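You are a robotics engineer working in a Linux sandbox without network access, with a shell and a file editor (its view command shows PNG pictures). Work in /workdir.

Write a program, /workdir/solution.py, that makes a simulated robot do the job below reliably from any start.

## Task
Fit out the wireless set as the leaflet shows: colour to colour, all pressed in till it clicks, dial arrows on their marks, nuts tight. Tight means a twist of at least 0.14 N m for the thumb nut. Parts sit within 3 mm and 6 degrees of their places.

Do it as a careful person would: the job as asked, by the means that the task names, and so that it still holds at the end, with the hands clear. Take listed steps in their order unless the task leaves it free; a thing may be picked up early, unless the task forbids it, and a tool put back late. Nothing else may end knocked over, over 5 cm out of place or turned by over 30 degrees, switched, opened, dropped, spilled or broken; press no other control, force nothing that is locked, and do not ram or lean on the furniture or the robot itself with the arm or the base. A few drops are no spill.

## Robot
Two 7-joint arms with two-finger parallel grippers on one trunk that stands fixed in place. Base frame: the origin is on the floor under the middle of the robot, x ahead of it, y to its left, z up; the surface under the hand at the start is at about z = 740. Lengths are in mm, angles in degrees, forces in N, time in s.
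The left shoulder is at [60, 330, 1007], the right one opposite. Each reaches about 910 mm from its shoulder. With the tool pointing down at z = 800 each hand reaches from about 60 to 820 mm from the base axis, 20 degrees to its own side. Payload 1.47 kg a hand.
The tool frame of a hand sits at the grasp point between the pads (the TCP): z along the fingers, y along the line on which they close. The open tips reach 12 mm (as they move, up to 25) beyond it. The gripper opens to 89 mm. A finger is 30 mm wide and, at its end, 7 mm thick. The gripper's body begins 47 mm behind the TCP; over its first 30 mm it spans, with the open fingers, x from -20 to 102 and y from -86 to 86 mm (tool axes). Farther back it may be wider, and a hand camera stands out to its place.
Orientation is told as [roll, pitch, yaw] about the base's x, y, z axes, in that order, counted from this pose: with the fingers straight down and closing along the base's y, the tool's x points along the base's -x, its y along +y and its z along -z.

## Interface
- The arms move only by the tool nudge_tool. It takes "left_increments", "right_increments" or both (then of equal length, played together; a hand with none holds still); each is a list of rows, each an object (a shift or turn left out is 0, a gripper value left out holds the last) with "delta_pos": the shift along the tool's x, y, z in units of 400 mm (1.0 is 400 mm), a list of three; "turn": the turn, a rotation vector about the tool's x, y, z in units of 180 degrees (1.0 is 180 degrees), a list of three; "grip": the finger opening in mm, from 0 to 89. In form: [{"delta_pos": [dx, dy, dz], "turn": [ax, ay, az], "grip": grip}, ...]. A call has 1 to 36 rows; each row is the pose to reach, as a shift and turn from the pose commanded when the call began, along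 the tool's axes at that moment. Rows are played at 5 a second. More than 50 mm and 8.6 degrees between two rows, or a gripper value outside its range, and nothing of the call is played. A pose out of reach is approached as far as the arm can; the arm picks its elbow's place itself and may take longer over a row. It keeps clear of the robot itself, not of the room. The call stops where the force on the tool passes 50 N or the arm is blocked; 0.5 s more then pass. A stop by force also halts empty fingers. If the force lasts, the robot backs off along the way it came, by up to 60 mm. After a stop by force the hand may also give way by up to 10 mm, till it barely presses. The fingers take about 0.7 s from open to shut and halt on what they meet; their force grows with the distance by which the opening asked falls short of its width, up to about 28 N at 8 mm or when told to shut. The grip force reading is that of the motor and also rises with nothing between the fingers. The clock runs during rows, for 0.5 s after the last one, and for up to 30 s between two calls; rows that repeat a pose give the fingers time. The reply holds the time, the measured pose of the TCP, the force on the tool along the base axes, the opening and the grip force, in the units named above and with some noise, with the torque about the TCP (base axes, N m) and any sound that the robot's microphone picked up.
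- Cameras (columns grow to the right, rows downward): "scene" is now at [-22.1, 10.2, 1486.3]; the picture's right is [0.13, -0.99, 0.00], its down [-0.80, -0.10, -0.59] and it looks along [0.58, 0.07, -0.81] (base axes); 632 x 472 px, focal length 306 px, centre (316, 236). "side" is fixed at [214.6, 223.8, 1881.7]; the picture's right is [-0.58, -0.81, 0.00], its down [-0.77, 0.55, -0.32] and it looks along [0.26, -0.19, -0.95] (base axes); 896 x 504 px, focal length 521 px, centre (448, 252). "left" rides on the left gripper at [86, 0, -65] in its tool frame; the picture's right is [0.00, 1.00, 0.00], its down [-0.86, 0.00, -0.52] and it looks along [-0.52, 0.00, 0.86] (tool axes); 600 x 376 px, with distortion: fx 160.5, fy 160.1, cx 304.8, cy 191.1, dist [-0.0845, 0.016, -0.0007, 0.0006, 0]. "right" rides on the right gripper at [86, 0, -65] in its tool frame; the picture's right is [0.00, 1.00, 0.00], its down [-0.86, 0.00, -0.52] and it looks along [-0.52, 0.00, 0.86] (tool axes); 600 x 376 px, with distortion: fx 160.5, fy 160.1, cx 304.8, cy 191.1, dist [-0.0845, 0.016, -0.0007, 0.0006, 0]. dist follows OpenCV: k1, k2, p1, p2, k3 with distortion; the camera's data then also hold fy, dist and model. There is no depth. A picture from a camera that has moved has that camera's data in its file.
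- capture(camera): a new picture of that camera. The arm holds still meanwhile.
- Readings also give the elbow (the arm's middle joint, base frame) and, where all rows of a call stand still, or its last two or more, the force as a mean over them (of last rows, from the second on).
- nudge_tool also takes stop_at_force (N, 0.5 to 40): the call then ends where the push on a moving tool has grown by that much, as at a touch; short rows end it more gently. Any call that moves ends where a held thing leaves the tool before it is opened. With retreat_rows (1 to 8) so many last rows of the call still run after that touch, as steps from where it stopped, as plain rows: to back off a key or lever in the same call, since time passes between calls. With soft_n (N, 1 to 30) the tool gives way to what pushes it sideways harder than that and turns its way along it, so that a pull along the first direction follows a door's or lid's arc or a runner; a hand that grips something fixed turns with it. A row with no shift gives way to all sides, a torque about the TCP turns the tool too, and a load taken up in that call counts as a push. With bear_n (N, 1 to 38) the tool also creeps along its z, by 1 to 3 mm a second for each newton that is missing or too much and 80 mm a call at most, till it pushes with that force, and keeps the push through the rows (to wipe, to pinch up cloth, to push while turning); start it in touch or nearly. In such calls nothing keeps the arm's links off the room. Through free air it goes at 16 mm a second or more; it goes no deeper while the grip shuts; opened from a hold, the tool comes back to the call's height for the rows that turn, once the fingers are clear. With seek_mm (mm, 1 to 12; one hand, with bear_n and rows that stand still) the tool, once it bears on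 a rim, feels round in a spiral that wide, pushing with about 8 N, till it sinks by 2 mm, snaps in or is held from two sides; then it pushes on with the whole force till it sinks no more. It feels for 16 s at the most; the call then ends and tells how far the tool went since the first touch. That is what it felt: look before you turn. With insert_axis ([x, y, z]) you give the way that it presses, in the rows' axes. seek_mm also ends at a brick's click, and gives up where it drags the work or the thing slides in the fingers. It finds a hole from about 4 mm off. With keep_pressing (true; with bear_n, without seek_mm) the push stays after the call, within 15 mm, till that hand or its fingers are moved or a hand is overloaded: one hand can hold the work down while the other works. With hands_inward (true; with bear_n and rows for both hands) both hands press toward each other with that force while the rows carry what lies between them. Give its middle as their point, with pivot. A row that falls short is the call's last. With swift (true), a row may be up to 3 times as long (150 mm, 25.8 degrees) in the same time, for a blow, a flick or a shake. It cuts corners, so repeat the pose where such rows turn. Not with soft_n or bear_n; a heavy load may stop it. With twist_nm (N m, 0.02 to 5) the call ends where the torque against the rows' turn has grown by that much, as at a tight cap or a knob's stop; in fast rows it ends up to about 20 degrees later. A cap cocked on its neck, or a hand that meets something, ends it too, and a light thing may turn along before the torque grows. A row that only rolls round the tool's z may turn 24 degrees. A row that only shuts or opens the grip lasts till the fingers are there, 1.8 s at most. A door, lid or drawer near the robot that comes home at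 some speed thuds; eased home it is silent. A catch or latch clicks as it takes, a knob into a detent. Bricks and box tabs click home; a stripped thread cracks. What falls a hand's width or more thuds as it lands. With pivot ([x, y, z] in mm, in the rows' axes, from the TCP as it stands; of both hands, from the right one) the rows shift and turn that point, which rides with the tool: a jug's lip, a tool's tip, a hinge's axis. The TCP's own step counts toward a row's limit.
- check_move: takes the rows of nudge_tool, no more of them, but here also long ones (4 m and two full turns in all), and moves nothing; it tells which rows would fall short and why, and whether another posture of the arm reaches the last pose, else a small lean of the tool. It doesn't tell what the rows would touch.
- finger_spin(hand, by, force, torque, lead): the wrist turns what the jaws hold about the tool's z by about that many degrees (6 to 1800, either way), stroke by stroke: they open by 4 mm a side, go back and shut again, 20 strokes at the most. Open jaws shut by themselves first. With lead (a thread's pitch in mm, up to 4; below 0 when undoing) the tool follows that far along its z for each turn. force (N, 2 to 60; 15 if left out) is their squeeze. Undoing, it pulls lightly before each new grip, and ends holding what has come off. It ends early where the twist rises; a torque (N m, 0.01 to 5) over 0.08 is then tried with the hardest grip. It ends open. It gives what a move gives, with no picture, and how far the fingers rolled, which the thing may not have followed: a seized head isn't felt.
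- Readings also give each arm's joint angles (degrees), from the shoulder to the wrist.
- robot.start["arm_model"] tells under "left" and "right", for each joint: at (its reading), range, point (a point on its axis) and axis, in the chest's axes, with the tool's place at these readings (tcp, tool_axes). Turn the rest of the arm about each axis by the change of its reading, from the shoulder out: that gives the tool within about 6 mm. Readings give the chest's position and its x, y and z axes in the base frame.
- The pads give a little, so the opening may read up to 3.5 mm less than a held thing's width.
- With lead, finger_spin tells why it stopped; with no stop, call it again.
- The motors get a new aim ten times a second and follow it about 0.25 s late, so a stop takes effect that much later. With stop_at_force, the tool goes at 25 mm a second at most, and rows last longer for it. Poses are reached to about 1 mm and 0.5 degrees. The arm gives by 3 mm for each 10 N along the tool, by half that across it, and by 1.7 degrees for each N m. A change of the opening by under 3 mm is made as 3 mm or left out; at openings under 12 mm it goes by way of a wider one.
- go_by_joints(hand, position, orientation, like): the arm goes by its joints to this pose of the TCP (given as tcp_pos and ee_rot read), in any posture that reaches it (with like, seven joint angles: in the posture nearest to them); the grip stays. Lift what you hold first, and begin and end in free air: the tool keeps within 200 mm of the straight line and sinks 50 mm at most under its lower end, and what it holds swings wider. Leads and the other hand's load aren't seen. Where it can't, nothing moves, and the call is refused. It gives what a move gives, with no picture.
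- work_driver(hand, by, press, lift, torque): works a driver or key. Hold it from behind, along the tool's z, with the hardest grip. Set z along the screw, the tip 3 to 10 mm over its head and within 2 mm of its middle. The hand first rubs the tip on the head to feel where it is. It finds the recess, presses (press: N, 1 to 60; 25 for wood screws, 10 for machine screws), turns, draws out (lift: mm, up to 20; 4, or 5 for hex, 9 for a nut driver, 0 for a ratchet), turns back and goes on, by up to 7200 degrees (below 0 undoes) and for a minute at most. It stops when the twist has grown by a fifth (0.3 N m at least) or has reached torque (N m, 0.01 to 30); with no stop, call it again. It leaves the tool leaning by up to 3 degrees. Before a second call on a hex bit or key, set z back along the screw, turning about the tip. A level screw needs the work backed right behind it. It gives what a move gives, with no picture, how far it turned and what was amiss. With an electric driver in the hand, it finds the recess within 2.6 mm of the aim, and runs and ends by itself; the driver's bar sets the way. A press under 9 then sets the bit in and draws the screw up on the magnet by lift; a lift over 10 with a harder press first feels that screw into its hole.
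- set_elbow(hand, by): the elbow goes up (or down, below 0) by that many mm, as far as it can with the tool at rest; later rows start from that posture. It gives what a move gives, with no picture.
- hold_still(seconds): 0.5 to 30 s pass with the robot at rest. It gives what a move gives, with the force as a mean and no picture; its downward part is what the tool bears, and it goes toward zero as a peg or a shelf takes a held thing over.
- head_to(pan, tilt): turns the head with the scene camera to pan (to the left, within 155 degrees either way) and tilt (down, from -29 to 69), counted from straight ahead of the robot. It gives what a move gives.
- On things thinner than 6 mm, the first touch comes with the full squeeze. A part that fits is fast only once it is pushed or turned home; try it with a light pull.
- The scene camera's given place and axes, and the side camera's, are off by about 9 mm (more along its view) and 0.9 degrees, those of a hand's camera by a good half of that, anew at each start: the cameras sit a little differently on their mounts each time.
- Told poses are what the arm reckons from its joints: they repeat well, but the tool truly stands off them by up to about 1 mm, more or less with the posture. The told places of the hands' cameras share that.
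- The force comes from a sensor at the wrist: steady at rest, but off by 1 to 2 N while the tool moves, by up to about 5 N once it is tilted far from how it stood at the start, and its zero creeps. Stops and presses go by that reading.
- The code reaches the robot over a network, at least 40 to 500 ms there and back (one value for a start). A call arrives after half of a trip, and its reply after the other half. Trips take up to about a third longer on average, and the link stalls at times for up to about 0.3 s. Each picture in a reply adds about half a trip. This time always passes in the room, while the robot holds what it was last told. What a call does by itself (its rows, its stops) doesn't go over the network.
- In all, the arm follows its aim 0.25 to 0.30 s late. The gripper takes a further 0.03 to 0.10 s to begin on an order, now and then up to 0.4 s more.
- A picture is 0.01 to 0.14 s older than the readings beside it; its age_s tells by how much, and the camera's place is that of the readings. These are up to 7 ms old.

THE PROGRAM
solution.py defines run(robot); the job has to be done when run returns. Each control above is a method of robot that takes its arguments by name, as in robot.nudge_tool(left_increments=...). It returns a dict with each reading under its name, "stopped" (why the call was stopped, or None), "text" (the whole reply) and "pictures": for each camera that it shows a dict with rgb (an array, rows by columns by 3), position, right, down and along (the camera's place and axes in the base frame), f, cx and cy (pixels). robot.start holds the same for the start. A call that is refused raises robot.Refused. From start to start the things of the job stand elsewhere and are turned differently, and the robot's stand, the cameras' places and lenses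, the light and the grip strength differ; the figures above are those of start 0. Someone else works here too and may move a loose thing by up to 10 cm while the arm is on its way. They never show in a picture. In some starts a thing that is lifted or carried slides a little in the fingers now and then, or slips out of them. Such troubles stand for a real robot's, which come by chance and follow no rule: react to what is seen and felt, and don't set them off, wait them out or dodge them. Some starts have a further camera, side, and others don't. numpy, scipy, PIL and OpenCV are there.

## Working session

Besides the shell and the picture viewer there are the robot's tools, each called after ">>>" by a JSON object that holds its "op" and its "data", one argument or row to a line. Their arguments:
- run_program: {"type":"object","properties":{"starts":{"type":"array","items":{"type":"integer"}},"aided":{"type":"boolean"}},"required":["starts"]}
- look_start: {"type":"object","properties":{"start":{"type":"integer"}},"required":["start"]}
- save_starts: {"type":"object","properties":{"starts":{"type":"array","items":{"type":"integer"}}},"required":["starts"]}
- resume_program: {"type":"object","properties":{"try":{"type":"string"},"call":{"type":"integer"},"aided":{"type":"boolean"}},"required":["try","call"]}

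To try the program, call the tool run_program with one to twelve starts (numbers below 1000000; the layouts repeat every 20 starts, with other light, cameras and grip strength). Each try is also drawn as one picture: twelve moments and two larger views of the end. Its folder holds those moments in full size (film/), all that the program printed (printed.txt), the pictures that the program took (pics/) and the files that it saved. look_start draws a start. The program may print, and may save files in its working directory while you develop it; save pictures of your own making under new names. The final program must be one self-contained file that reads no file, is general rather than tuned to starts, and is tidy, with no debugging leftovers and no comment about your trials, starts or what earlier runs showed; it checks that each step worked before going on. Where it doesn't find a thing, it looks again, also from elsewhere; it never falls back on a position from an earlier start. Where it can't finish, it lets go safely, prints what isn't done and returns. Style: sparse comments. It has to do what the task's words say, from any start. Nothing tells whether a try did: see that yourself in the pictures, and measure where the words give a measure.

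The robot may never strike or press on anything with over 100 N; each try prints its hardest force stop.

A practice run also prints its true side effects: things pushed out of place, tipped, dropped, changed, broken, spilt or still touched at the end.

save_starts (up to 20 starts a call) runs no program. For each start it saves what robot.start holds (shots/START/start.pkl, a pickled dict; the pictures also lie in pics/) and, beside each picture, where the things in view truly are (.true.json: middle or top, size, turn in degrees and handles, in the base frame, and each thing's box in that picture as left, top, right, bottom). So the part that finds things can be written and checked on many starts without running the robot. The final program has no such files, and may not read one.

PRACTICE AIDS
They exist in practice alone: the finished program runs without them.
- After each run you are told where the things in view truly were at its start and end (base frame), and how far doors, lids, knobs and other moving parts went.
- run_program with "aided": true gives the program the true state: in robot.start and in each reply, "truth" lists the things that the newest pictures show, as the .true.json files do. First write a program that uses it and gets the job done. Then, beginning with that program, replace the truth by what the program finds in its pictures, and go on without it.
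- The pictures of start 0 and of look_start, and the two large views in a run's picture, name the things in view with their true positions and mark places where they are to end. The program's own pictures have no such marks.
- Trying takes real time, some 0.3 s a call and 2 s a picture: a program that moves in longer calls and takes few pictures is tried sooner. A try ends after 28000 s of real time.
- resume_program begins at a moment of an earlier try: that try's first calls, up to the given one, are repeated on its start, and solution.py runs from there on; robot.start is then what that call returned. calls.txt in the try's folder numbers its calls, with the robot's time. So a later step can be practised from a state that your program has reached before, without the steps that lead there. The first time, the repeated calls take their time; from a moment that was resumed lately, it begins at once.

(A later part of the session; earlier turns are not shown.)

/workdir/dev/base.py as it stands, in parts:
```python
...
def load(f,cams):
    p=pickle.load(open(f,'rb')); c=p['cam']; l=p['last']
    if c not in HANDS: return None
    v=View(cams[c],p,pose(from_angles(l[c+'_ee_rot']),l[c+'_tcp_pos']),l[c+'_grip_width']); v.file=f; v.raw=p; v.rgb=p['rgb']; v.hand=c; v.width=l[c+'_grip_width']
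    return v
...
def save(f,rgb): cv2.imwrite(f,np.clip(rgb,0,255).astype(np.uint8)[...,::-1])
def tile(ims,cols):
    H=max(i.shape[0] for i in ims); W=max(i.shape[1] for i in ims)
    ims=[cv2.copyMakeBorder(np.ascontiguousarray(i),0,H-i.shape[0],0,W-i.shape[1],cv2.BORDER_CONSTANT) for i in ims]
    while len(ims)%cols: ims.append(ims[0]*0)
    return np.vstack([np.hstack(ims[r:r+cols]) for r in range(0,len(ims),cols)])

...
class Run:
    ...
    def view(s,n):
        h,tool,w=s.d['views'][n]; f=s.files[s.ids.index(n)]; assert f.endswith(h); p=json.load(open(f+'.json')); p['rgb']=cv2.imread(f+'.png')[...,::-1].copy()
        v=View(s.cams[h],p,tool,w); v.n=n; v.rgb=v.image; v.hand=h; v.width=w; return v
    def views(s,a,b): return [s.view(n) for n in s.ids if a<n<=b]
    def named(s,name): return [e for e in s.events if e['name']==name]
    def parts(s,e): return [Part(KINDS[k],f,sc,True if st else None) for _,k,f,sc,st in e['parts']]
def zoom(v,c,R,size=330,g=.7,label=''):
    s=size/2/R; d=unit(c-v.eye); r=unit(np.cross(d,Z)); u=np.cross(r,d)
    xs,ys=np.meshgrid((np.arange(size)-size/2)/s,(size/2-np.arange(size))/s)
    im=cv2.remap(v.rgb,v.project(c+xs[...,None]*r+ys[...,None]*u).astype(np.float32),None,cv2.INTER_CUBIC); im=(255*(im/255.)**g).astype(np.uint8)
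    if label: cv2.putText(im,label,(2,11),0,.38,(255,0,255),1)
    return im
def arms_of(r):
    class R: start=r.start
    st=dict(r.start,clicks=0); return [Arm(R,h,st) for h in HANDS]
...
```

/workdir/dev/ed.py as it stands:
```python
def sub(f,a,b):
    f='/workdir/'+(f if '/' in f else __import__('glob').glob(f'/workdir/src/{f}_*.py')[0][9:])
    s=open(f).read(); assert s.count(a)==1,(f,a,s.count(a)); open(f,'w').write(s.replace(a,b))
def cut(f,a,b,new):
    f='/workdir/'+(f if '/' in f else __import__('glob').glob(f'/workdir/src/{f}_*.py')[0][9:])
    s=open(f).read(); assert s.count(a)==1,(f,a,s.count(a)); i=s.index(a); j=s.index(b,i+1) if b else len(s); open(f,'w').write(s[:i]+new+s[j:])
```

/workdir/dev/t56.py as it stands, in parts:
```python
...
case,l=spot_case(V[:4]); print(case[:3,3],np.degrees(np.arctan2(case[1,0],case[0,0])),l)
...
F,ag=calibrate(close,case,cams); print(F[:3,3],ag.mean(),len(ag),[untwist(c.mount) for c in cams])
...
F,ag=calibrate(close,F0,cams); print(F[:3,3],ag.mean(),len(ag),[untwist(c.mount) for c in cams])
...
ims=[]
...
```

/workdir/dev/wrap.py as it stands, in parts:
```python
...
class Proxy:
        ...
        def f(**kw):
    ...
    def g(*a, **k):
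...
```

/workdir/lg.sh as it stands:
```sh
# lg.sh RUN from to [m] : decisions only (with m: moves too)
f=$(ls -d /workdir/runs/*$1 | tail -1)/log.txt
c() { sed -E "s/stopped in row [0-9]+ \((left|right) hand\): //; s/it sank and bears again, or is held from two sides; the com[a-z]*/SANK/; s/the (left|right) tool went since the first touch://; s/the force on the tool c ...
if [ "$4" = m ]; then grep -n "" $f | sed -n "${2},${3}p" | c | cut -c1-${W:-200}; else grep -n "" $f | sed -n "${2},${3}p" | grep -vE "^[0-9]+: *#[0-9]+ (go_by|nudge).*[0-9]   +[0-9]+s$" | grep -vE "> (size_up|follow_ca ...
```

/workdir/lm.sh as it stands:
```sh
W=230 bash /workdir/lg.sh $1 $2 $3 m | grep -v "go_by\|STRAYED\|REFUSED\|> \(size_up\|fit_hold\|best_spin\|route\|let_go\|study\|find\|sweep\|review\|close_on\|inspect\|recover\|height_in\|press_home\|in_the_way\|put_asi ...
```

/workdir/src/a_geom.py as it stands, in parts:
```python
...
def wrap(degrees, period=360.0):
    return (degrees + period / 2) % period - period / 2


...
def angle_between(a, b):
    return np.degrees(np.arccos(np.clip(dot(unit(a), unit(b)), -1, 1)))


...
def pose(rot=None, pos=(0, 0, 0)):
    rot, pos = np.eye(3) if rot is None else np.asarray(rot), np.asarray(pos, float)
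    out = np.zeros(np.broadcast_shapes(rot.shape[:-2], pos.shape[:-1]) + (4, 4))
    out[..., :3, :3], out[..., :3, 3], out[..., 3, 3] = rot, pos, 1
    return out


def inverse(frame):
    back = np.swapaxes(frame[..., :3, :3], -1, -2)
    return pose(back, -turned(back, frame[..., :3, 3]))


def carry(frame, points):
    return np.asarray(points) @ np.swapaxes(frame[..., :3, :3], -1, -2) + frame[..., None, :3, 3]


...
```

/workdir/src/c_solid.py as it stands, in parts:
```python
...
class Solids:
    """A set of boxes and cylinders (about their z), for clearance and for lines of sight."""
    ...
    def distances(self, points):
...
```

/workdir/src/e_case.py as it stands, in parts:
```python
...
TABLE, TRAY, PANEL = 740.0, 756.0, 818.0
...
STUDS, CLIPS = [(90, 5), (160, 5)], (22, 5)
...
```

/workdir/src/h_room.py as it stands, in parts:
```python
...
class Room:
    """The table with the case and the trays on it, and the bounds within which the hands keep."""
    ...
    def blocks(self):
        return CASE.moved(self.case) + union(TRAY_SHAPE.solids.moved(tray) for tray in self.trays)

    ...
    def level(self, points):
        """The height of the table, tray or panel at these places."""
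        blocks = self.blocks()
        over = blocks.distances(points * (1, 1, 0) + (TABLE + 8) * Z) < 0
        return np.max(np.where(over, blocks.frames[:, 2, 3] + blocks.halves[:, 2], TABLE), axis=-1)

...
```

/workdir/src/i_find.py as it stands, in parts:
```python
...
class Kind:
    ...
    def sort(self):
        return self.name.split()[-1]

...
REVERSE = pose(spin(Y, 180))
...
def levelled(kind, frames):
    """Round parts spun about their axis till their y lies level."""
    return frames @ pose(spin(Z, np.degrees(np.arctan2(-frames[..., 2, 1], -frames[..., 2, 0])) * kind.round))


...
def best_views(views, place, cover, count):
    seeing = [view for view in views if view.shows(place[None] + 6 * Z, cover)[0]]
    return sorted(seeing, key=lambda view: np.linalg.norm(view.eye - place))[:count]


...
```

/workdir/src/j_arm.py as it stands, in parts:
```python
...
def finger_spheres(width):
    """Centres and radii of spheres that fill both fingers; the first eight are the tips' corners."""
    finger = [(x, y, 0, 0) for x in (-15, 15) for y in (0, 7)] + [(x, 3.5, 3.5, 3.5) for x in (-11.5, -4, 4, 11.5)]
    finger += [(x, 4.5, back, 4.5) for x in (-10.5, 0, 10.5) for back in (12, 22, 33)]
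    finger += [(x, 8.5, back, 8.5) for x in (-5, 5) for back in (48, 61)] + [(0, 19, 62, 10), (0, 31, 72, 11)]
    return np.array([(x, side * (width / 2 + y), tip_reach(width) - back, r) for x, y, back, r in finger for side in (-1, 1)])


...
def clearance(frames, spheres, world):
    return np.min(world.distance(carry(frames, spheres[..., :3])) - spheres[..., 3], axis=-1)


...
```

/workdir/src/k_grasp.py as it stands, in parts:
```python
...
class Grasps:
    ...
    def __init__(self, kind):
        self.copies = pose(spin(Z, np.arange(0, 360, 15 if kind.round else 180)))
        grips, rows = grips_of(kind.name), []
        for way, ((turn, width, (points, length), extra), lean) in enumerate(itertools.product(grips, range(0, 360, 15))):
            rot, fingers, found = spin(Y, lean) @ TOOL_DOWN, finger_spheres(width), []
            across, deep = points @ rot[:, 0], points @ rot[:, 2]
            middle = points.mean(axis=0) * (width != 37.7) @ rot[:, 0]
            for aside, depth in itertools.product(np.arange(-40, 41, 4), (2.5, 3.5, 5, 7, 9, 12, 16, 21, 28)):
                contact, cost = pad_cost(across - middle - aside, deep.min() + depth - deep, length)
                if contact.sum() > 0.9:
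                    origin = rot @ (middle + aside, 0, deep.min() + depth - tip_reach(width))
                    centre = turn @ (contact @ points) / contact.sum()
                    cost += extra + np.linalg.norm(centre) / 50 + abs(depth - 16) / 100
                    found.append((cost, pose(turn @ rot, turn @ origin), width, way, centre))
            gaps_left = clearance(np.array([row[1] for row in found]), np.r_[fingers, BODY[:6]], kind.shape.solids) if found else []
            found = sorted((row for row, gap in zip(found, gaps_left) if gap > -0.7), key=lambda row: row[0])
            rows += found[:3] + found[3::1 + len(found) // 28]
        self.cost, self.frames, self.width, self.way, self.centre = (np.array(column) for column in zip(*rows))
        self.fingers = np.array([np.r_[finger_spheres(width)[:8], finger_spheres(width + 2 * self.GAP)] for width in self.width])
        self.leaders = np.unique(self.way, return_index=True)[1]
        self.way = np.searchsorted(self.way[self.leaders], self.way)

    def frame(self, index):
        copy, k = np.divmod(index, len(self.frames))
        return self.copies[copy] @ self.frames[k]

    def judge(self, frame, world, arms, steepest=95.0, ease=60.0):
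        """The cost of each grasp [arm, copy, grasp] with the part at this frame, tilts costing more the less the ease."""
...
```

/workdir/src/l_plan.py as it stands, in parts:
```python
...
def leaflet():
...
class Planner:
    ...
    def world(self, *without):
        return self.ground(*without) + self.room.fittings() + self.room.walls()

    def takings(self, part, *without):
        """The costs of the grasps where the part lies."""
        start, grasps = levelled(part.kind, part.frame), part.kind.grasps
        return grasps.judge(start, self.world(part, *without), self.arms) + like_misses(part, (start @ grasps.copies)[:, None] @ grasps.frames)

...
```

```bash
cd /workdir
cat > dev/t70.py <<'E'
# in-hand refit against truth: python dev/t70.py 012 valve
exec(open('/workdir/dev/base.py').read())
rows=[]
for d in sorted(glob.glob(f'/workdir/runs/{sys.argv[1]}_*')):
    E=pickle.load(open(d+'/events.pkl','rb'))['events']; fresh=False
    for e in E:
        if e['name']=='close_on': fresh='trouble' not in e
        if e['name']=='study_hold' and 'after' in e and sys.argv[2] in e['args'][0][5][1]:
            a,b=e['args'][0],e['after'][0]; name=a[5][1]; F=b[2]@a[4]; G=b[5][2]
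            c=[t for t in e['truth'] if 'centre' in t and name in t['name'] and np.linalg.norm(t['centre']-F[:3,3])<25]
            if c and fresh:
                t=c[0]; o=lambda f:(np.array(t['centre'])-carry(f,[(0,0,-2*('valve' in name))])[0]); ti=lambda f:angle_between(f[:3,2],Z)
                yaw=lambda f:wrap(np.degrees(np.arctan2(f[1,0],f[0,0]))+90-t['yaw'],360)
                rows.append((d[-3:],e['n0'],name,o(F),o(G),ti(F),ti(G),t['tilt'],yaw(F),yaw(G)))
            fresh=False
if sys.argv[2]=='valve':
    for r in rows: print(r[0],r[1],r[3].round().astype(int),r[4].round().astype(int),'tilt %.0f %.0f T%.0f yaw %.0f %.0f'%r[5:])
else:
    for n in sorted({r[2].split()[-1] for r in rows}):
        R=[r for r in rows if r[2].endswith(n)]; a,b=(np.array([np.linalg.norm(r[k]) for r in R]) for k in (3,4))
        print(n,len(R),'kept',np.sort(a)[[len(a)//2,-3,-2,-1]].round(1),'changed',[(r[0],r[1],round(x,1),round(y,1)) for r,x,y in zip(R,a.tolist(),b.tolist()) if abs(x-y)>.3 or x>3])
E
python dev/t70.py 012 valve; python dev/t70.py 012 "" 2>&1 | grep -v valve
```

```text
400 1993 [-1  1 -2] [-1  0 -1] tilt 0 1 T0 yaw -80 -80
400 2040 [0 0 0] [ 0 -2  0] tilt 0 3 T1 yaw -0 1
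400 2142 [ 0 -3 -8] [ 0 -1 -2] tilt 1 2 T2 yaw -88 -88
402 896 [0 1 0] [0 1 0] tilt 0 1 T2 yaw -113 -113
402 943 [-1  1  0] [-1  1 -2] tilt 0 1 T1 yaw 2 1
405 1395 [ 1 -1 -3] [ 1  1 -2] tilt 0 3 T3 yaw -78 -78
405 1445 [ 0 -1  0] [ 0  0 -1] tilt 0 0 T1 yaw 0 -7
406 688 [0 0 0] [ 0 -2  1] tilt 0 3 T1 yaw -78 -88
406 734 [1 0 0] [1 0 1] tilt 0 1 T0 yaw 5 -0
407 1351 [-1  0  5] [-2 -2  1] tilt 1 1 T7 yaw -79 -79
407 1949 [ 1  0 -4] [ 1  0 -4] tilt 1 1 T0 yaw 83 83
407 1990 [0 1 0] [ 2 -1 -1] tilt 0 2 T1 yaw -6 -3
409 897 [ 0  0 -2] [-1 -2  0] tilt 0 1 T1 yaw -78 -56
409 986 [ 0 -1  1] [ 1  0 -2] tilt 0 0 T1 yaw 3 3
409 1366 [ 0 -1  3] [ 0 -2  0] tilt 0 2 T2 yaw -2 6
409 1445 [-1  0  5] [0 1 0] tilt 0 0 T3 yaw -0 -0
409 1573 [0 0 6] [0 0 0] tilt 0 1 T5 yaw 3 4
409 1640 [2 1 6] [2 1 1] tilt 0 0 T5 yaw -4 4
409 1707 [-1 -1  5] [0 0 0] tilt 0 1 T5 yaw 6 5
409 1852 [-1 -1  0] [ 0 -1  0] tilt 0 0 T0 yaw 119 105
409 1905 [0 0 0] [ 1  0 -2] tilt 0 1 T1 yaw 3 2
410 898 [ 0 -1 -2] [ 0 -2 -1] tilt 0 1 T1 yaw -77 -77
410 941 [-1  0  1] [ 1 -2  1] tilt 0 1 T1 yaw 4 10
411 1430 [0 1 1] [ 0  1 -1] tilt 0 0 T1 yaw -76 -76
412 854 [0 0 1] [ 1  1 -1] tilt 0 2 T1 yaw -75 -75
412 1206 [ 0 -1 -2] [ 0 -1 -2] tilt 0 0 T1 yaw -47 -47
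412 1254 [1 0 0] [-1  1 -2] tilt 0 1 T1 yaw 0 -20
414 1094 [ 0  0 -3] [ 0  1 -1] tilt 0 1 T1 yaw -76 -76
414 1354 [ 0  0 -1] [ 0  0 -1] tilt 0 1 T0 yaw -115 -115
414 1402 [1 0 0] [ 1  0 -1] tilt 0 2 T1 yaw 1 4
414 1507 [1 0 6] [1 1 1] tilt 0 2 T3 yaw -130 -130
414 1599 [ 0  2 -7] [-1  0 -2] tilt 0 0 T4 yaw 168 168
414 1652 [0 0 1] [0 0 0] tilt 0 1 T1 yaw 0 2
415 1393 [ 0  0 -1] [-1 -3  0] tilt 0 1 T2 yaw 173 152
419 1143 [ 0  1 -1] [ 0  1 -1] tilt 0 0 T0 yaw -81 -81
419 1189 [1 0 0] [-1  0 -2] tilt 0 1 T0 yaw -1 -1
419 1280 [ 0 -1 -1] [ 0 -1 -1] tilt 0 0 T2 yaw 171 171
419 1329 [-3 -2  1] [-1 -2 -3] tilt 4 5 T4 yaw 24 19
419 1595 [3 3 1] [3 3 0] tilt 0 0 T2 yaw -79 -79
419 1644 [1 1 0] [1 1 0] tilt 0 0 T0 yaw -1 -4
419 1711 [ 2 -2  5] [ 2 -3  1] tilt 0 0 T5 yaw 7 8
419 1852 [ 0 -1  0] [ 2  1 -1] tilt 0 0 T4 yaw 151 151
419 1984 [1 0 1] [3 1 2] tilt 3 2 T2 yaw -2 18
419 2066 [ 1 -1  7] [ 2 -1  1] tilt 0 1 T6 yaw 0 -6
cartridge 26 kept [ 1.4 10.7 20.5 20.9] changed [('402', 320, 0.6, 1.0), ('411', 325, 20.5, 20.5), ('411', 338, 20.9, 18.0), ('411', 483, 10.7, 10.7), ('414', 335, 1.0, 5.1), ('414', 383, 10.1, 7.7), ('414', 497, 9.7, 9.7), ('414', 512, 9.9, 9.9), ('414', 592, 1.4, 2.8), ('415', 454, 3.1, 2.8), ('415', 588, 9.8, 9.8)]
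coil 50 kept [13.9 18.8 20.9 21.6] changed [('400', 1792, 14.3, 14.3), ('400', 1852, 15.0, 15.0), ('400', 1867, 13.9, 12.6), ('400', 1912, 13.5, 13.5), ('400', 1925, 13.7, 13.7), ('402', 644, 12.9, 12.9), ('402', 796, 15.2, 15.2), ('402', 814, 14.6, 14.6), ('402', 841, 15.1, 15.1), ('402', 857, 15.7, 13.5), ('405', 789, 14.7, 14.7), ('405', 956, 13.2, 13.2), ('405', 983, 13.8, 13.8), ('405', 1013, 13.4, 13.4), ('405', 1028, 18.8, 18.8), ('405', 1097, 15.2, 14.0), ('405', 1367, 14.1, 14.1), ('406', 587, 13.7, 13.7), ('406', 615, 13.2, 13.2), ('406', 642, 15.4, 14.2), ('406', 662, 14.4, 14.4), ('407', 1211, 13.1, 13.1), ('407', 1239, 12.4, 12.4), ('407', 1267, 13.0, 13.0), ('409', 794, 13.3, 13.3), ('409', 821, 12.6, 12.6), ('409', 850, 15.0, 15.1), ('409', 870, 16.1, 16.1), ('410', 743, 13.2, 13.2), ('410', 771, 15.8, 15.8), ('410', 799, 14.3, 14.3), ('411', 1168, 14.1, 14.1), ('411', 1226, 14.6, 14.6), ('411', 1241, 14.0, 14.0), ('411', 1273, 13.0, 13.0), ('412', 737, 13.5, 13.5), ('412', 767, 13.9, 13.9), ('412', 797, 14.9, 14.9), ('412', 811, 13.9, 12.9), ('414', 962, 21.6, 21.6), ('414', 1019, 20.9, 14.8), ('414', 1052, 13.7, 13.7), ('414', 1066, 14.2, 14.2), ('415', 1291, 13.6, 13.6), ('415', 1322, 12.6, 12.6), ('415', 1349, 13.9, 13.9), ('415', 1365, 13.6, 13.6), ('419', 700, 12.6, 12.6), ('419', 732, 13.9, 13.9), ('419', 894, 14.5, 14.2)]
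dial 27 kept [1.  2.2 2.5 7.4] changed [('406', 393, 7.4, 1.9), ('407', 520, 1.1, 2.8), ('415', 852, 1.3, 49.3)]
knob 30 kept [1.  1.3 1.3 1.4] changed [('411', 846, 1.2, 1.6)]
link 19 kept [1.1 1.5 1.5 2.2] changed [('402', 159, 2.2, 1.5), ('409', 143, 1.3, 0.5)]
nut 26 kept [0.8 2.1 2.2 2.3] changed [('405', 320, 0.6, 1.9), ('407', 237, 1.3, 3.4), ('414', 269, 2.1, 1.6)]
plug 82 kept [1.2 4.7 4.7 4.8] changed [('400', 760, 0.4, 1.7), ('400', 884, 0.7, 13.7), ('402', 502, 2.2, 1.5), ('402', 581, 0.7, 2.5), ('402', 601, 3.1, 0.4), ('405', 685, 1.3, 0.5), ('406', 451, 0.5, 0.9), ('406', 540, 0.5, 1.2), ('407', 608, 1.1, 2.9), ('407', 627, 2.0, 0.6), ('407', 1038, 4.7, 9.0), ('407', 1172, 0.9, 2.4), ('409', 468, 2.7, 1.8), ('409', 544, 0.5, 0.9), ('410', 461, 3.3, 3.3), ('410', 506, 1.5, 1.9), ('411', 983, 2.0, 0.8), ('411', 1045, 1.9, 1.5), ('412', 477, 4.8, 4.8), ('412', 550, 4.7, 4.7), ('414', 773, 0.9, 2.1), ('414', 809, 1.0, 0.3), ('414', 921, 0.4, 1.0), ('415', 1212, 1.8, 1.5), ('419', 520, 1.6, 2.7), ('419', 584, 1.6, 2.7)]
```

```bash
cd /workdir
f() { C=175 bash lm.sh $1 $2 $3 "s/xx//" | grep -v "inspect\|advance\|TROUBLE"; echo; }; f 411 266 286; f 414 352 372; f 419 284 296; f 402 108 127; for r in 400:303 405:267 409:116 414:142; do C=175 bash lm.sh ${r%:*} $((${r#*:}-22)) ${r#*:} "s/xx//" | grep "bear\|height_in"; done
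```

```text
271:  < size_up True <cartridge [534.8 -226.1 766.1] z[18 98 0] x-10 s=0.60 | T-off [-0.8 1.1 -0.1] yaw=-101.0 tilt=4>
273:  < size_up True <dial [621.6 -206.5 767.3] z[0 0 100] x12 s=0.53 | T-off [-1.6 0.5 -0.3] yaw=12.0 tilt=0>
276: < route move 7.4 [grip right w12 [-19.9 -0 -36 ] z[100 0 0] x3, grip left w12 [15.4 -4.1 0 ] z[-97 26 0] x163] -> [651.1 158.6 828 ] z[0 -100 0] x-180 SEAT
279:  #240 r t=672 [528.1 -261 809 ] [0 0 -100] g 31.9
280:  #241 r t=674 [528.5 -260.8 785.7] [0 0 -100] g 31.9 {saf: 7}  
281:  #242 r t=675 [527.7 -260.8 785.5] [0 0 -100] F [-1.8 0.3 -0.3] g 18.9
282:  #243 r t=676 [528.3 -260.8 786.1] [0 0 -100] g 32.3
283:  #244 r t=678 [528 -261 831.4] [0 0 -100] g 32.3
284:  ~ the cartridge was not caught

355:  < size_up True <cartridge [563.9 -190.4 766.1] z[1 100 0] x-0 s=0.66 | T-off [-0.9 0.4 -0.1] yaw=-90.0 tilt=4>
357:  < size_up False <knob [616.8 -195.9 767.3] z[0 0 100] x0 s=0.44 | T-off [-0.8 0.9 -0.3] yaw=146.0 tilt=0>
362: < route move 7.4 [grip right w12 [-19.9 -0 36 ] z[100 0 0] x-1, grip left w12 [13.8 -7.9 -0 ] z[-87 50 0] x151] -> [656.5 150.4 828 ] z[1 -100 0] x-180 SEAT
365:  #311 r t=851 [563.8 -154.1 808.2] [0 0 90] F [-1.1 0.9 -0.9] g 31.9
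366:  #312 r t=853 [564.1 -154 786.1] [0 0 90] F [-0.9 1 -0.8] g 31.9 {saf: 7}  
367:  #313 r t=854 [563.7 -154.1 786 ] [0 0 90] F [-3 0.5 0.3] g 18.8
368:  #314 r t=855 [563.8 -154 786.1] [0 0 90] F [-0.8 1 -1 ] g 32.5
369:  #315 r t=857 [564.4 -153.8 830.9] [0 0 90] F [-0.9 1.1 -0.9] g 32.5
370:  ~ the cartridge was not caught

285: < route move 7.3 [grip right w12 [19.9 0 36 ] z[-100 0 0] x-169, grip left w12 [-13.8 8 -0 ] z[87 -50 0] x-40] -> [646.5 122.5 828 ] z[2 -100 0] x1 SEAT
289:  #263 r t=743 [526.6 -280.2 808 ] [-0 0 -92] F [0.3 0.2 0 ] g 32.5
290:  #264 r t=745 [526.7 -280.3 785.8] [-0 0 -92] F [0.4 0.3 0 ] g 32.5 {saf: 7}  
291:  #265 r t=746 [526.5 -280.4 785.6] [-0 0 -92] g 18.8
292:  #266 r t=748 [526.5 -280.4 785.7] [-0 0 -92] g 32.5
293:  #267 r t=749 [526.3 -280.5 830.7] [-0 0 -92] g 32.5
294:  ~ the cartridge was not caught

110:   < fit_hold [[503.1 301.5 858.4] z[0 0 100] x83 0.53 0.53]
112:  #131 l t=218 [502.7 302.6 866.5] [0 0 83] g 16.0
113:  #132 l t=221 [502.1 302.7 846.8] [-0 0 84] F [-1.1 0.2 1 ] g 16.0 {bear_n: 10, seek_mm: 3}  SANK [ [-0.8, 0.1, -16.0]]
114: < insert False left <link [502.1 302.7 829.3] z[0 0 100] x84 s=0.79 | T-off [-0.1 -0.7 0.7] yaw=-96.0 tilt=0>
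116:  #133 l t=223 [502.3 302.6 846.8] [-0 0 84] g 30.0
117:  #134 l t=224 [502.8 302.7 856.9] [-0 0 84] g 30.0
118:  #135 l t=226 [503 302.6 896.8] [-0 0 84] g 30.0
121:  #136 l t=227 [503.1 302.8 896.6] [-0 0 84] g 88.4
125: < height_in 3.01 <link [503.8 301.9 832.5] z[0 -1 100] x83 s=0.67 | T-off [-1.8 0.1 -3.5] yaw=-96.0 tilt=0>
126: ~ the link is not fast

289:  #261 l t=414 [503.4 178.7 847 ] [-1 -0 89] g 16.0 {bear_n: 10, seek_mm: 3}  SANK [ [-1.2, 0.6, -0.4]]
301: < height_in 4.18 <link [504 178 833.7] z[0 0 100] x89 s=0.65 | T-off [-1 -0 -4.7] yaw=-91.0 tilt=0>
253:  #233 r t=388 [649.3 5.1 846.1] [-0 -0 90] F [-0.4 1.1 -0.2] g 16.0 {bear_n: 10, seek_mm: 3}  SANK [ [-0.7, -0.7, -0.3]]
265: < height_in 4.34 <link [649.1 4.6 833.8] z[0 0 100] x-90 s=0.74 | T-off [0.9 0.4 -4.8] yaw=-90.0 tilt=0>
102:  #117 r t=210 [578.5 -89.9 846.6] [0 0 -91] g 16.0 {bear_n: 10, seek_mm: 3}  SANK [ [-1.4, -1.4, -0.2]]
114: < height_in 4.19 <link [580.2 -88.7 833.7] z[0 -1 100] x-91 s=0.74 | T-off [-1.2 -1.3 -4.7] yaw=-91.0 tilt=0>
128:  #141 l t=263 [656.5 47.6 846.8] [0 0 -90] g 15.9 {bear_n: 10, seek_mm: 3}  SANK [ [-1.4, -0.2, -17.0]]
140: < height_in 3.62 <link [657.3 47.8 833.1] z[0 2 100] x-89 s=0.70 | T-off [-0.3 0.2 -4.1] yaw=-90.0 tilt=0>
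```

```bash
cd /workdir && grep -n "HOLDERS" -B1 -A4 src/h_room.py src/i_find.py | grep -v "^--" | cut -c1-200 | head -24; grep -n "def fittings" -A16 src/h_room.py | cut -c1-200; cat > /tmp/z.py <<'E'
exec(open('/workdir/dev/base.py').read())
r=Run('414'); ims=[]
e=[e for e in r.named('size_up') if e['args'][0][1]=='cartridge' and e['n0']>290][0]; f=e['after'][0][2]
for v in e['args'][1][:3]: ims.append(zoom(r.view(v[1]),f[:3,3],52,330))
c=r.room.case@pose(pos=[*CLIPS,828]); e=[e for e in r.named('height_in') if e['args'][0][1]=='nut'][-1]
vs=best_views(r.views(0,310),c[:3,3],Solids(),3)
for v in vs: ims.append(zoom(v,c[:3,3],48,330))
save('/tmp/a.png',tile(ims,3))
E
python /tmp/z.py
```

```text
src/i_find.py-67-
src/i_find.py:68:HOLDERS = {"link": union(box((15 * side, 21 * side), (-15, 15), (-10, -2.4)) for side in (-1, 1)),
src/i_find.py-69-           "cartridge": union(box((-3, 10), (-10, 10), (17 * side, 29 * side)) for side in (-1, 1))}
src/i_find.py-70-
src/i_find.py-71-
src/i_find.py-72-@dataclass(eq=False)
83:    def fittings(self):
84-        return (POSTS + CLIP_SOLIDS).moved(self.case) + self.holders
85-
86-    def walls(self):
87-        sides = ((self.right, -1, 70, 800), (self.left, 1, 5, 835))
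88-        return self.back + union(box((start, 1500), (edge + way * gap, edge + way * 900), (0, top)) for edge, way, *low in sides
89-                                 for start, gap, top in ((0, *low), (0, 260, 1100), (self.far + 60, 70, 1050)))
90-
91-    def level(self, points):
92-        """The height of the table, tray or panel at these places."""
93-        blocks = self.blocks()
94-        over = blocks.distances(points * (1, 1, 0) + (TABLE + 8) * Z) < 0
95-        return np.max(np.where(over, blocks.frames[:, 2, 3] + blocks.halves[:, 2], TABLE), axis=-1)
96-
97-    def inside(self, points, by=0.0):
98-        return (points[..., 0] > self.near + by) & (points[..., 1] > self.right + by) & (points[..., 1] < self.left - by)
99-
```

View /tmp/a.png

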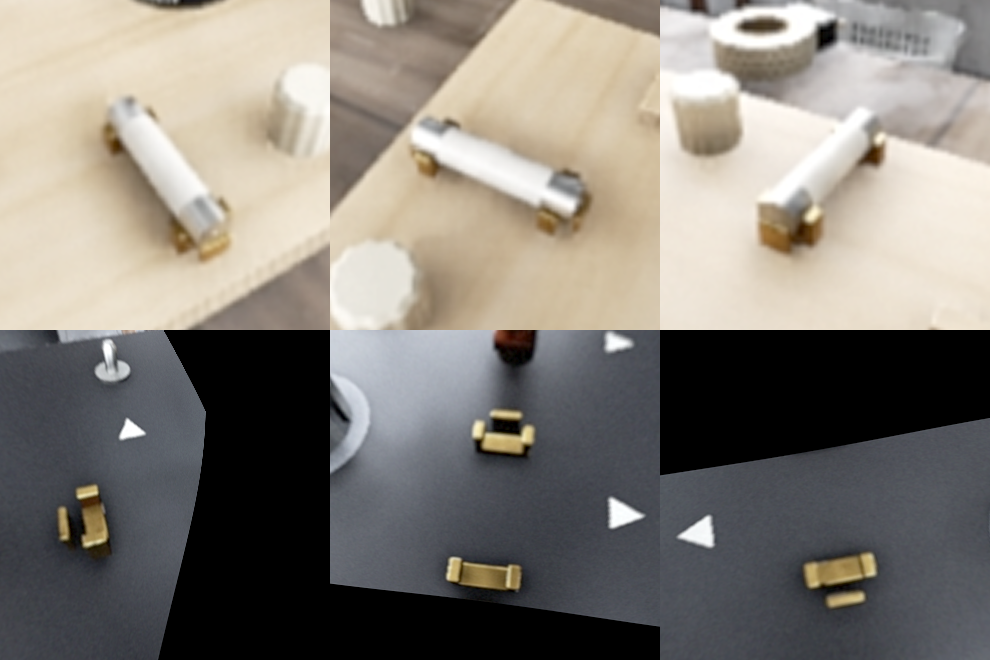

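```bash
cd /workdir && grep -n "^def box" -A5 src/c_solid.py; grep -n "CLIP_SOLIDS =" -A2 src/*.py | cut -c1-220; cat > /tmp/z.py <<'E'
exec(open('/workdir/dev/base.py').read())
for n in ('414','411','419','407','412'):
    r=Run(n); e=[e for e in r.named('route') if e['args'][0][1]=='cartridge'][0]; parts=r.parts(e); arms=arms_of(r); P=Planner(r.room,arms,parts); p=parts[3]
    seat=leaflet()[3]; g=p.kind.grasps; T=p.frame@e['result'][2][0][2]
    tk=P.takings(p); w=P.world(p); home=r.room.case@seat.frame
    gv=np.minimum(*[g.judge(h,w,arms,65,38) for h in (home,home@REVERSE)])
    print(n,'holders',carry(inverse(levelled(p.kind,p.frame)),r.room.holders.frames[2:,:3,3]).round(),'gap',clearance(T,finger_spheres(18),r.room.holders).round(1),'take',tk.min(axis=(1,2)).round(1),'give',gv.min(axis=(1,2)).round(1),'move',round(e['result'][1],1),[(x[1],x[2][:3,3].round()) for x in e['result'][2]])
E
python /tmp/z.py; f() { C=165 bash lm.sh $1 $2 $3 "s/xx//" | grep "saf\|bear\|height\|press\|insert\|heard" ; echo; }; f 407 405 480; f 412 335 365; f 419 325 410
```

```text
60:def box(xs, ys, zs):
61-    low, high = np.sort([xs, ys, zs], axis=1).T
62-    return Solids([pose(pos=(low + high) / 2)], [(high - low) / 2], [False])
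63-
64-
65-def post(radius, bottom, top, x=0.0, y=0.0):
src/e_case.py:20:CLIP_SOLIDS = union(box((CLIPS[0] + 18.5 * side, CLIPS[0] + 31 * side), (CLIPS[1] - 9, CLIPS[1] + 9), (PANEL, 839)) for side in (-1, 1))
src/e_case.py-21-CASE = box((-195, 195), (-120, 120), (TABLE, PANEL))
src/e_case.py-22-
414 holders [] gap 989.0 take [1.3 0.4] give [1.1 5.4] move 7.4 [('right', array([-20.,  -0.,  36.])), ('left', array([14., -8., -0.]))]
411 holders [] gap 989.0 take [1.3 0.3] give [1.1 5.3] move 7.4 [('right', array([-20.,  -0., -36.])), ('left', array([15., -4.,  0.]))]
419 holders [] gap 989.0 take [1.8 0.3] give [1.1 4.9] move 7.3 [('right', array([20.,  0., 36.])), ('left', array([-14.,   8.,  -0.]))]
407 holders [] gap 989.0 take [0.5 0.6] give [1.3 2.4] move 7.2 [('right', array([22.,  0., 13.]))]
412 holders [] gap 989.0 take [0.5 0.3] give [1.9 1.1] move 7.2 [('left', array([ 22.,   0., -13.]))]
430:  #387 r t=929 [499.9 195.6 851.3] [0 29 -90] g 12.0 {bear_n: 12, seek_mm: 4}  SANK [ [0.0, -1.7, -3.2]]
431:  #388 r t=934 [500.1 195.7 850.3] [0 30 -90] F [-0.8 -0.4 0 ] g 12.0 {saf: 35}  FORCE asked; 
434:  #391 r t=946 [499.6 193.8 850.3] [1 30 -90] g 12.0 {bear_n: 12, seek_mm: 5}  SANK [ [-0.2, -1.1, -4.3]]
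435:  #392 r t=950 [499.6 194 849.9] [1 30 -90] F [-3 -3.1 2.3] g 12.0 {saf: 35}  FORCE asked; 
439:  #396 r t=961 [500.2 201.3 850.6] [-0 30 -90] g 12.0 {bear_n: 12, seek_mm: 5}  SANK [ [0.4, 2.5, -4.2]]
440:  #397 r t=966 [500.3 201.1 850.4] [0 31 -90] F [-1.9 -1.4 -0.1] g 12.0 {saf: 35}  FORCE asked; 
456:  #410 r t=991 [500.1 197 851.7] [0 26 -90] g 12.0 {bear_n: 12, seek_mm: 5}  SANK [ [0.1, -0.4, -2.2]]
457:  #411 r t=996 [500.1 197.4 849.2] [-0 26 -90] F [-0.5 -0.5 0 ] g 12.0 {saf: 35}  FORCE asked; 
458: < insert False right <cartridge [500.1 208.5 829.1] z[1 -100 0] x-46 s=0.55 | T-off [-0.1 0.5 -0.1] yaw=90.0 tilt=5>
470: < height_in 1.69 <cartridge [500.7 208.3 829.7] z[0 -100 0] x90 s=0.64 | T-off [-0.7 0.7 -0.7] yaw=90.0 tilt=5>
476:  #425 l t=1024 [501.7 208 858.2] [0 -0 -45] F [-2.4 0.5 5 ] g 0.0 {saf: 40}  FORCE asked;  [heard: snap]
478: < press_home True <cartridge [500.7 208.3 829.7] z[0 -100 0] x90 s=0.64 | T-off [-0.7 0.7 -1.7] yaw=90.0 tilt=8>

338:  #297 l t=748 [449.5 144.1 851.6] [1 32 -90] F [-1.7 -0.7 -0.9] g 11.9 {bear_n: 12, seek_mm: 3}  SANK [ [-0.4, -0.6, -4.1]]
339:  #298 l t=751 [449.6 143.9 851.1] [1 33 -89] F [-4.4 -0.7 -0.3] g 11.9 {saf: 35}  FORCE asked;  
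357:  #313 l t=777 [449 144 851] [2 31 -89] F [-1.8 -1.3 -0.8] g 11.9 {bear_n: 12, seek_mm: 4}  SANK [ [-0.9, -0.7, -4.1]]
358:  #314 l t=780 [449.5 144.1 849.5] [2 31 -89] F [-2.1 -0.9 -1 ] g 11.9 {saf: 35}  FORCE asked;  [heard: snap]
359: < insert True left <cartridge [450.2 158.1 827.7] z[0 100 3] x-135 s=0.52 | T-off [-0.2 -0.1 0.3] yaw=90.0 tilt=9>

328:  #288 r t=787 [646.7 109 854.9] [2 32 -88] g 12.0 {bear_n: 12, seek_mm: 3}  SANK [ [-0.4, -1.8, -1.7]]
329:  #289 r t=792 [646.9 109.6 852.1] [2 32 -88] F [-3 -1.6 2.4] g 12.0 {saf: 35}  FORCE asked; 
344:  #301 r t=820 [647.3 107.3 851.4] [1 32 -88] g 12.0 {bear_n: 12, seek_mm: 4}  SANK [ [-0.3, -1.7, -4.4]]
345:  #302 r t=825 [647.2 107.2 851.1] [1 33 -88] F [0.2 -0.4 1.2] g 12.0 {saf: 35}  FORCE asked; 
349:  #306 r t=837 [646.9 107 852 ] [2 32 -88] g 12.0 {bear_n: 12, seek_mm: 5}  SANK [ [-0.7, -1.3, -3.3]]
350:  #307 r t=842 [646.8 107.6 850.9] [2 32 -88] F [0 1.4 0.9] g 12.0 {saf: 35}  FORCE asked; 
353:  #310 r t=860 [647.4 110.2 851.7] [0 32 -89] g 12.0 {bear_n: 12, seek_mm: 5}  SANK [ [0.0, 0.3, -4.1]]
354:  #311 r t=864 [647.4 110.1 851.5] [0 32 -88] F [-0.4 -0.5 1.7] g 12.0 {saf: 35}  FORCE asked; 
369:  #323 r t=889 [647.5 110.3 854.3] [-0 28 -89] g 12.0 {bear_n: 12, seek_mm: 5}  SANK [ [0.2, 0.5, -1.2]]
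370:  #324 r t=894 [647.6 110.1 851.5] [-1 28 -89] F [-3.6 -3.6 2.5] g 12.0 {saf: 35}  FORCE asked; 
371: < insert False right <cartridge [647.1 123.4 830.3] z[3 -100 0] x154 s=0.53 | T-off [-0.1 -0.4 -0.3] yaw=91.0 tilt=10>
383: < height_in 3.58 <cartridge [646.6 122.7 831.6] z[3 -100 -1] x91 s=0.66 | T-off [0.4 0.3 -1.6] yaw=91.0 tilt=10>
388:  #338 l t=925 [648 122.9 861.3] [0 -0 30] F [-0.6 0.1 2.8] g 0.0 {saf: 40}  FORCE asked;  
391: < press_home False <cartridge [646.6 122.7 831.6] z[3 -100 -1] x91 s=0.66 | T-off [0.4 0.3 -1.6] yaw=91.0 tilt=7>
397: < height_in 2.87 <cartridge [646.6 122.5 830.9] z[2 -100 -1] x91 s=0.77 | T-off [0.4 0.5 -0.9] yaw=91.0 tilt=7>
402:  #350 l t=948 [647.7 123.1 859.1] [0 0 180] F [0.1 -0.2 2.2] g 0.0 {saf: 40}  FORCE asked;  [heard: snap]
405: < press_home True <cartridge [646.6 122.5 830.9] z[2 -100 -1] x91 s=0.77 | T-off [0.4 0.5 -2.9] yaw=91.0 tilt=3>
```

```bash
cd /workdir && cat > /tmp/z.py <<'E'
exec(open('/workdir/dev/base.py').read())
r=Run('407'); e=[e for e in r.named('route') if e['args'][0][1]=='cartridge'][0]; parts=r.parts(e); arms=arms_of(r); P=Planner(r.room,arms,parts); p=parts[3]
print(len(r.room.holders.frames), repr(r.room.level(p.frame[:3,3])), TRAY)
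seat=leaflet()[3]; g=p.kind.grasps
tk=P.takings(p).min(axis=(0,1)); w=P.world(p); home=r.room.case@seat.frame
gv=np.minimum(*[g.judge(h,w,arms,65,38) for h in (home,home@REVERSE)]).min(axis=(0,1))
for k in list(np.argsort(gv)[:4])+list(np.argsort(tk)[:5]): print(k,g.frames[k][:3,3].round(1),g.frames[k][:3,2].round(2),'own %.1f take %.1f give %.1f'%(g.cost[k],tk[k],gv[k]))
k=tk.argmin(); T=(home@g.copies)@g.frames[k]; T=T[T[:,2,2].argmin()]; d=w.distances(carry(T,g.fingers[k][:,:3]))-g.fingers[k][:,3:]; i,j=np.unravel_index(d.argmin(),d.shape); print(d.min(),g.fingers[k][i],carry(inverse(home),w.frames[j:j+1,:3,3]),w.halves[j])
E
python /tmp/z.py; sed -n 14,21p src/e_case.py | cut -c1-250; grep -n "def blocks" -A6 src/h_room.py | cut -c1-200
```

```text
0 np.float64(756.0001227929954) 756.0
478 [-15.9   0.   -0. ] [1. 0. 0.] own 0.1 take inf give 1.3
160 [15.9  0.   0. ] [-1.  0. -0.] own 0.1 take inf give 1.3
227 [ 22.5   0.  -13. ] [-0.87  0.    0.5 ] own 1.6 take 2.3 give 4.3
545 [-22.5   0.   13. ] [ 0.87  0.   -0.5 ] own 1.6 take 2.0 give 4.3
165 [17.9  0.   8. ] [-1.  0. -0.] own 0.2 take 0.5 give inf
483 [-17.9   0.   -8. ] [1. 0. 0.] own 0.2 take 0.5 give inf
166 [21.4  0.  -8. ] [-1.  0. -0.] own 0.3 take 0.5 give inf
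484 [-21.4   0.    8. ] [1. 0. 0.] own 0.3 take 0.5 give inf
167 [22.4  0.  -8. ] [-1.  0. -0.] own 0.3 take 0.5 give inf
-2.9000244140625 [15.    6.1  24.92  0.  ] [[-0.5   0.   24.75]] [ 6.25  9.   10.5 ]
            + [(paint, x, y + dy, 9, 818.4, 5.7, 831) for paint, x, y in COIL_SOCKETS for dy in (-9.6, 9.6)]
            + [(paint, x, y, 11, 818.4, 5.7, 831) for paint, x, y in PLUG_SOCKETS]
            + [("silver", x, y, 8, 820.1, 3, 834) for x, y in KNOB_SHAFTS + DIAL_SHAFTS]
            + [("brass", x, y, 8, 827, 2.5, 844) for x, y in STUDS]
            + [("silver", x, y, 2.7, 819, 0.1, 819) for x in (-179, 179) for y in (-104, 104)])
POSTS = union(post(r, PANEL, top, x, y) for _, x, y, _, _, r, top in FITTINGS[:-4])
CLIP_SOLIDS = union(box((CLIPS[0] + 18.5 * side, CLIPS[0] + 31 * side), (CLIPS[1] - 9, CLIPS[1] + 9), (PANEL, 839)) for side in (-1, 1))
CASE = box((-195, 195), (-120, 120), (TABLE, PANEL))
73:    def blocks(self):
74-        return CASE.moved(self.case) + union(TRAY_SHAPE.solids.moved(tray) for tray in self.trays)
75-
76-    def spread(self):
77-        return np.sort(corners_of(self.blocks()), axis=0)[[0, -1]]
78-
79-    def ground(self):
```

```bash
cd /workdir
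python - <<'E'
exec(open('/workdir/dev/ed.py').read())
sub('h','blocks.frames[:, 2, 3] + blocks.halves[:, 2], TABLE), axis=-1)','blocks.frames[:, 2, 3] + blocks.halves[:, 2], TABLE), axis=-1).round()')
sub('e','(PANEL, 839)) for side in (-1, 1))','(PANEL, 834)) for side in (-1, 1))')
sub('k','found.append((cost, pose(turn @ rot, turn @ origin), width, way, centre))','found.append((cost, pose(turn @ rot, turn @ origin), width, way, centre, depth))')
sub('k','rows += found[:3] + found[3::1 + len(found) // 28]','''firsts = np.unique([row[5] for row in found], return_index=True)[1]
            rows += [row[:5] for k, row in enumerate(found) if k in firsts or k % (1 + len(found) // 22) == 0]''')
E
for r in 400 407 410 411 415 419; do grep -n "passed its\|blocked" runs/012_start$r/log.txt | grep "#" | cut -d: -f1 | while read n; do echo "== $r"; awk -v n=$n 'NR<=n && /^ *> /{l[(match($0,/>/))]=$0; d=match($0,/>/)} NR==n{for(i=1;i<=d;i++) printf "%s | ", substr(l[i],i,46); print ""}' runs/012_start$r/log.txt; W=200 bash lg.sh $r $((n-3)) $n m; done; done
```

```text
== 400
> advance <red plug [ 582.9 -112.1  843. ] z[  | > insert right <red plug [ 582.6 -112.4  897.9 | > study_hold right <red plug [ 582.4 -112.4  8 | > fit_hold right <red plug [ 582.4 -112.4  862 | 
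1172:   REFUSED go_by_joints it found no way there; nothing moved [25 29 -1 73 18 99 46] from [9 37 8 66 23 105 47]
1173:   #898 nudge l t=1841 [520.6 67 998.4] [-2 -30 -156] F [21.8 17 -3.9] g 88.7
1174:   REFUSED go_by_joints it found no way there; nothing moved [40 20 -11 80 13 94 44] from [15 31 8 70 16 101 46]
1175:   #900 nudge l t=1844 [520 59.5 1009.7] [-0 -30 -158] F [1 1.4 -0.4] g 88.7 row 3 (left): the force on the tool passed its limit at 50 N (the read [left hand out of reach, approached as far as t
== 400
> advance <red coil [487.4 -17.2 838.7] z[-65  | > insert right <red coil [506.3  14.2 956.3] z | > study_hold right <red coil [502.  -41.5 900. | > fit_hold right <red coil [502.  -41.5 900.2] | 
2354:   STRAYED [23 -3 -1 134 -12 35 -67] [15 -3 8 134 -12 34 -68]
2355:   #1874 go_by l t=3335 [511.2 162.2 914.5] [-16 -3 81] g 88.7
2356:   REFUSED go_by_joints it found no way there; nothing moved [41 7 -1 126 -16 29 -80] from [15 -3 8 134 -12 34 -68]
2357:   #1876 nudge l t=3339 [507.8 26.7 905 ] [-20 -3 54] F [-0.3 1.4 -1.2] g 88.7 row 10 (right): the force on the tool passed its limit at 51 N (the re
== 407
> advance <green coil [561.2 -96.5 805.5] z[   | > insert left <green coil [560.1 -96.5 859.7]  | > study_hold left <green coil [500.4 385.1 904 | > fit_hold left <green coil [500.4 385.1 904.1 | 
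1603:  < study_hold [495.8 229.7 0 ] z[0 0 100] x-90
1604:  #1213 nudge l t=2336 [494.6 385.1 933.5] [0 15 -180] F [0.8 -0.8 -1 ] g 19.1
1605:  #1214 nudge l t=2354 [496.5 385.9 919.4] [0 15 179] F [-3.2 -4.2 8.1] g 18.9 {bear_n: 12, seek_mm: 3}  [ [1.4, 0.7, -0.5]]
1606:  #1215 nudge l t=2359 [498.3 385 910 ] [0 17 180] F [-1.2 -2.2 0.5] g 18.9 {saf: 35} row 20 (left): the force on the tool passed its limit at 50 N (the rea [heard: snap]
== 410
> recover | > lay_down right <silver valve [668.8  -5.3 89 | > study_hold right <silver valve [ 604.8 -312. | > fit_hold right <silver valve [ 604.8 -312.7  | 
2422:   REFUSED go_by_joints it found no way there; nothing moved [41 -18 -6 138 -43 34 -115] from [20 -27 -10 129 -25 64 -94]
2423:   #1876 nudge l t=3814 [497.9 115.6 1033.2] [-5 -36 3] F [18.4 31.7 10 ] g 88.9
2424:   REFUSED go_by_joints it found no way there; nothing moved [43 -17 5 142 -47 37 -98] from [36 -19 -7 138 -33 30 -125]
2425:   #1878 nudge l t=3815 [490.1 105.3 1023.4] [-8 -35 5] F [1.7 -0.4 -3.3] g 88.4 row 3 (left): the force on the tool passed its limit at 53 N (the read
== 411
> advance <red plug [614.2 312.  824.9] z[-30  | > insert left <red plug [613.9 312.6 880.6] z[ | > study_hold left <red plug [570.9 345.3 861.8 | > fit_hold left <red plug [570.9 345.3 861.8]  | 
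1358:   #1001 nudge r t=2031 [508.7 51.8 985 ] [13 -10 -10] F [-26.5 -1 3.4] g 89.7
1359:   REFUSED go_by_joints it found no way there; nothing moved [15 23 27 93 -8 55 -84] from [-0 14 44 106 -12 48 -123]
1360:   REFUSED go_by_joints it found no way there; nothing moved [7 19 35 100 -10 52 -103] from [-0 14 44 106 -12 48 -123]
1361:   #1004 nudge r t=2033 [505.5 65.4 980.8] [16 -7 -20] g 88.8 row 5 (right): the force on the tool passed its limit at 61 N (the rea
== 415
> advance <dial [ 663.4 -295.4  751.3] z[  0   | > insert right <dial [ 663.1 -295.6  806.6] z[ | > study_hold right <dial [519.8  80.3 857.6] z | > fit_hold right <dial [519.8  80.3 857.6] z[  | 
1148:   #864 nudge l t=2048 [538.8 117.5 882.4] [3 -33 -122] F [47.7 4.1 3.6] g 84.8
1149:   REFUSED go_by_joints it found no way there; nothing moved [7 10 -1 126 52 53 60] from [-14 24 29 107 25 61 59]
1150:   REFUSED go_by_joints it found no way there; nothing moved [-3 17 14 117 38 57 60] from [-14 24 29 107 25 61 59]
1151:   #867 nudge l t=2051 [533.7 122.9 874.6] [2 -34 -116] F [2.6 0.7 -1 ] g 87.2 row 4 (left): the force on the tool passed its limit at 52 N (the read
== 419
> advance <knob [763.8 -95.5 751.3] z[  0   0  | > insert right <knob [764.1 -94.5 805.8] z[  0 | > study_hold right <knob [569.5 -19.5 857. ] z | > fit_hold right <knob [569.5 -19.5 857. ] z[  | 
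480:  < study_hold [642.1 145.1 0 ] z[0 0 100] x-89
481:  #403 nudge r t=1037 [568.9 -21.1 866.8] [-0 -30 61] g 24.0
482:  #404 nudge r t=1046 [568.4 -22.6 851.4] [-1 -32 62] F [-0.4 0.2 1 ] g 24.0 {bear_n: 12, seek_mm: 3} row 3 (right): it sank and bears again, or is held from two sides [ [-0.7, -0.6, 0.2]]
483:  #405 nudge r t=1050 [569.3 -22.7 847.8] [-0 -32 62] F [-2.7 -0.4 2.6] g 24.0 {saf: 35} row 19 (right): the force on the tool passed its limit at 53 N (the re [heard: snap]
== 419
> advance <silver valve [ 653.9 -213.1  804. ] | > insert right <silver valve [ 648.6 -209.6  8 | > study_hold right <silver valve [719.4 100.6  | > fit_hold right <silver valve [719.4 100.6 89 | 
1774:   REFUSED go_by_joints it found no way there; nothing moved [15 19 -4 108 -35 14 -79] from [11 18 -3 115 -42 1 -101]
1775:   #1340 nudge l t=2694 [721.6 193.2 978.2] [-37 -23 64] F [-9.2 2 -2.9] g 88.8
1776:   REFUSED go_by_joints it found no way there; nothing moved [18 20 -4 100 -28 28 -58] from [17 18 -6 109 -34 13 -81]
1777:   #1342 nudge l t=2696 [704.1 187.7 958.9] [-36 -10 82] F [-1.1 1 -0.4] g 88.8 row 5 (left): the arm was blocked (hand on the other arm)
== 419
> advance <silver valve [ 653.9 -213.1  804. ] | > insert right <silver valve [ 654.2 -215.8  8 | > study_hold right <silver valve [720.4 101.1  | > fit_hold right <silver valve [720.4 101.1 89 | 
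2555:   REFUSED go_by_joints it found no way there; nothing moved [-5 18 12 124 -45 -15 -131] from [-10 15 14 131 -51 -24 -151]
2556:   #1995 nudge l t=3796 [663.4 153.7 943.5] [-22 -47 4] F [-12.5 -0.6 -1.7] g 89.2
2557:   REFUSED go_by_joints it found no way there; nothing moved [-0 21 10 116 -39 -5 -111] from [-8 18 16 126 -40 -15 -137]
2558:   #1997 nudge l t=3798 [674.9 141.2 930.6] [-34 -38 27] F [-0.7 0.8 -1.2] g 89.2 row 5 (left): the force on the tool passed its limit at 53 N (the read
```

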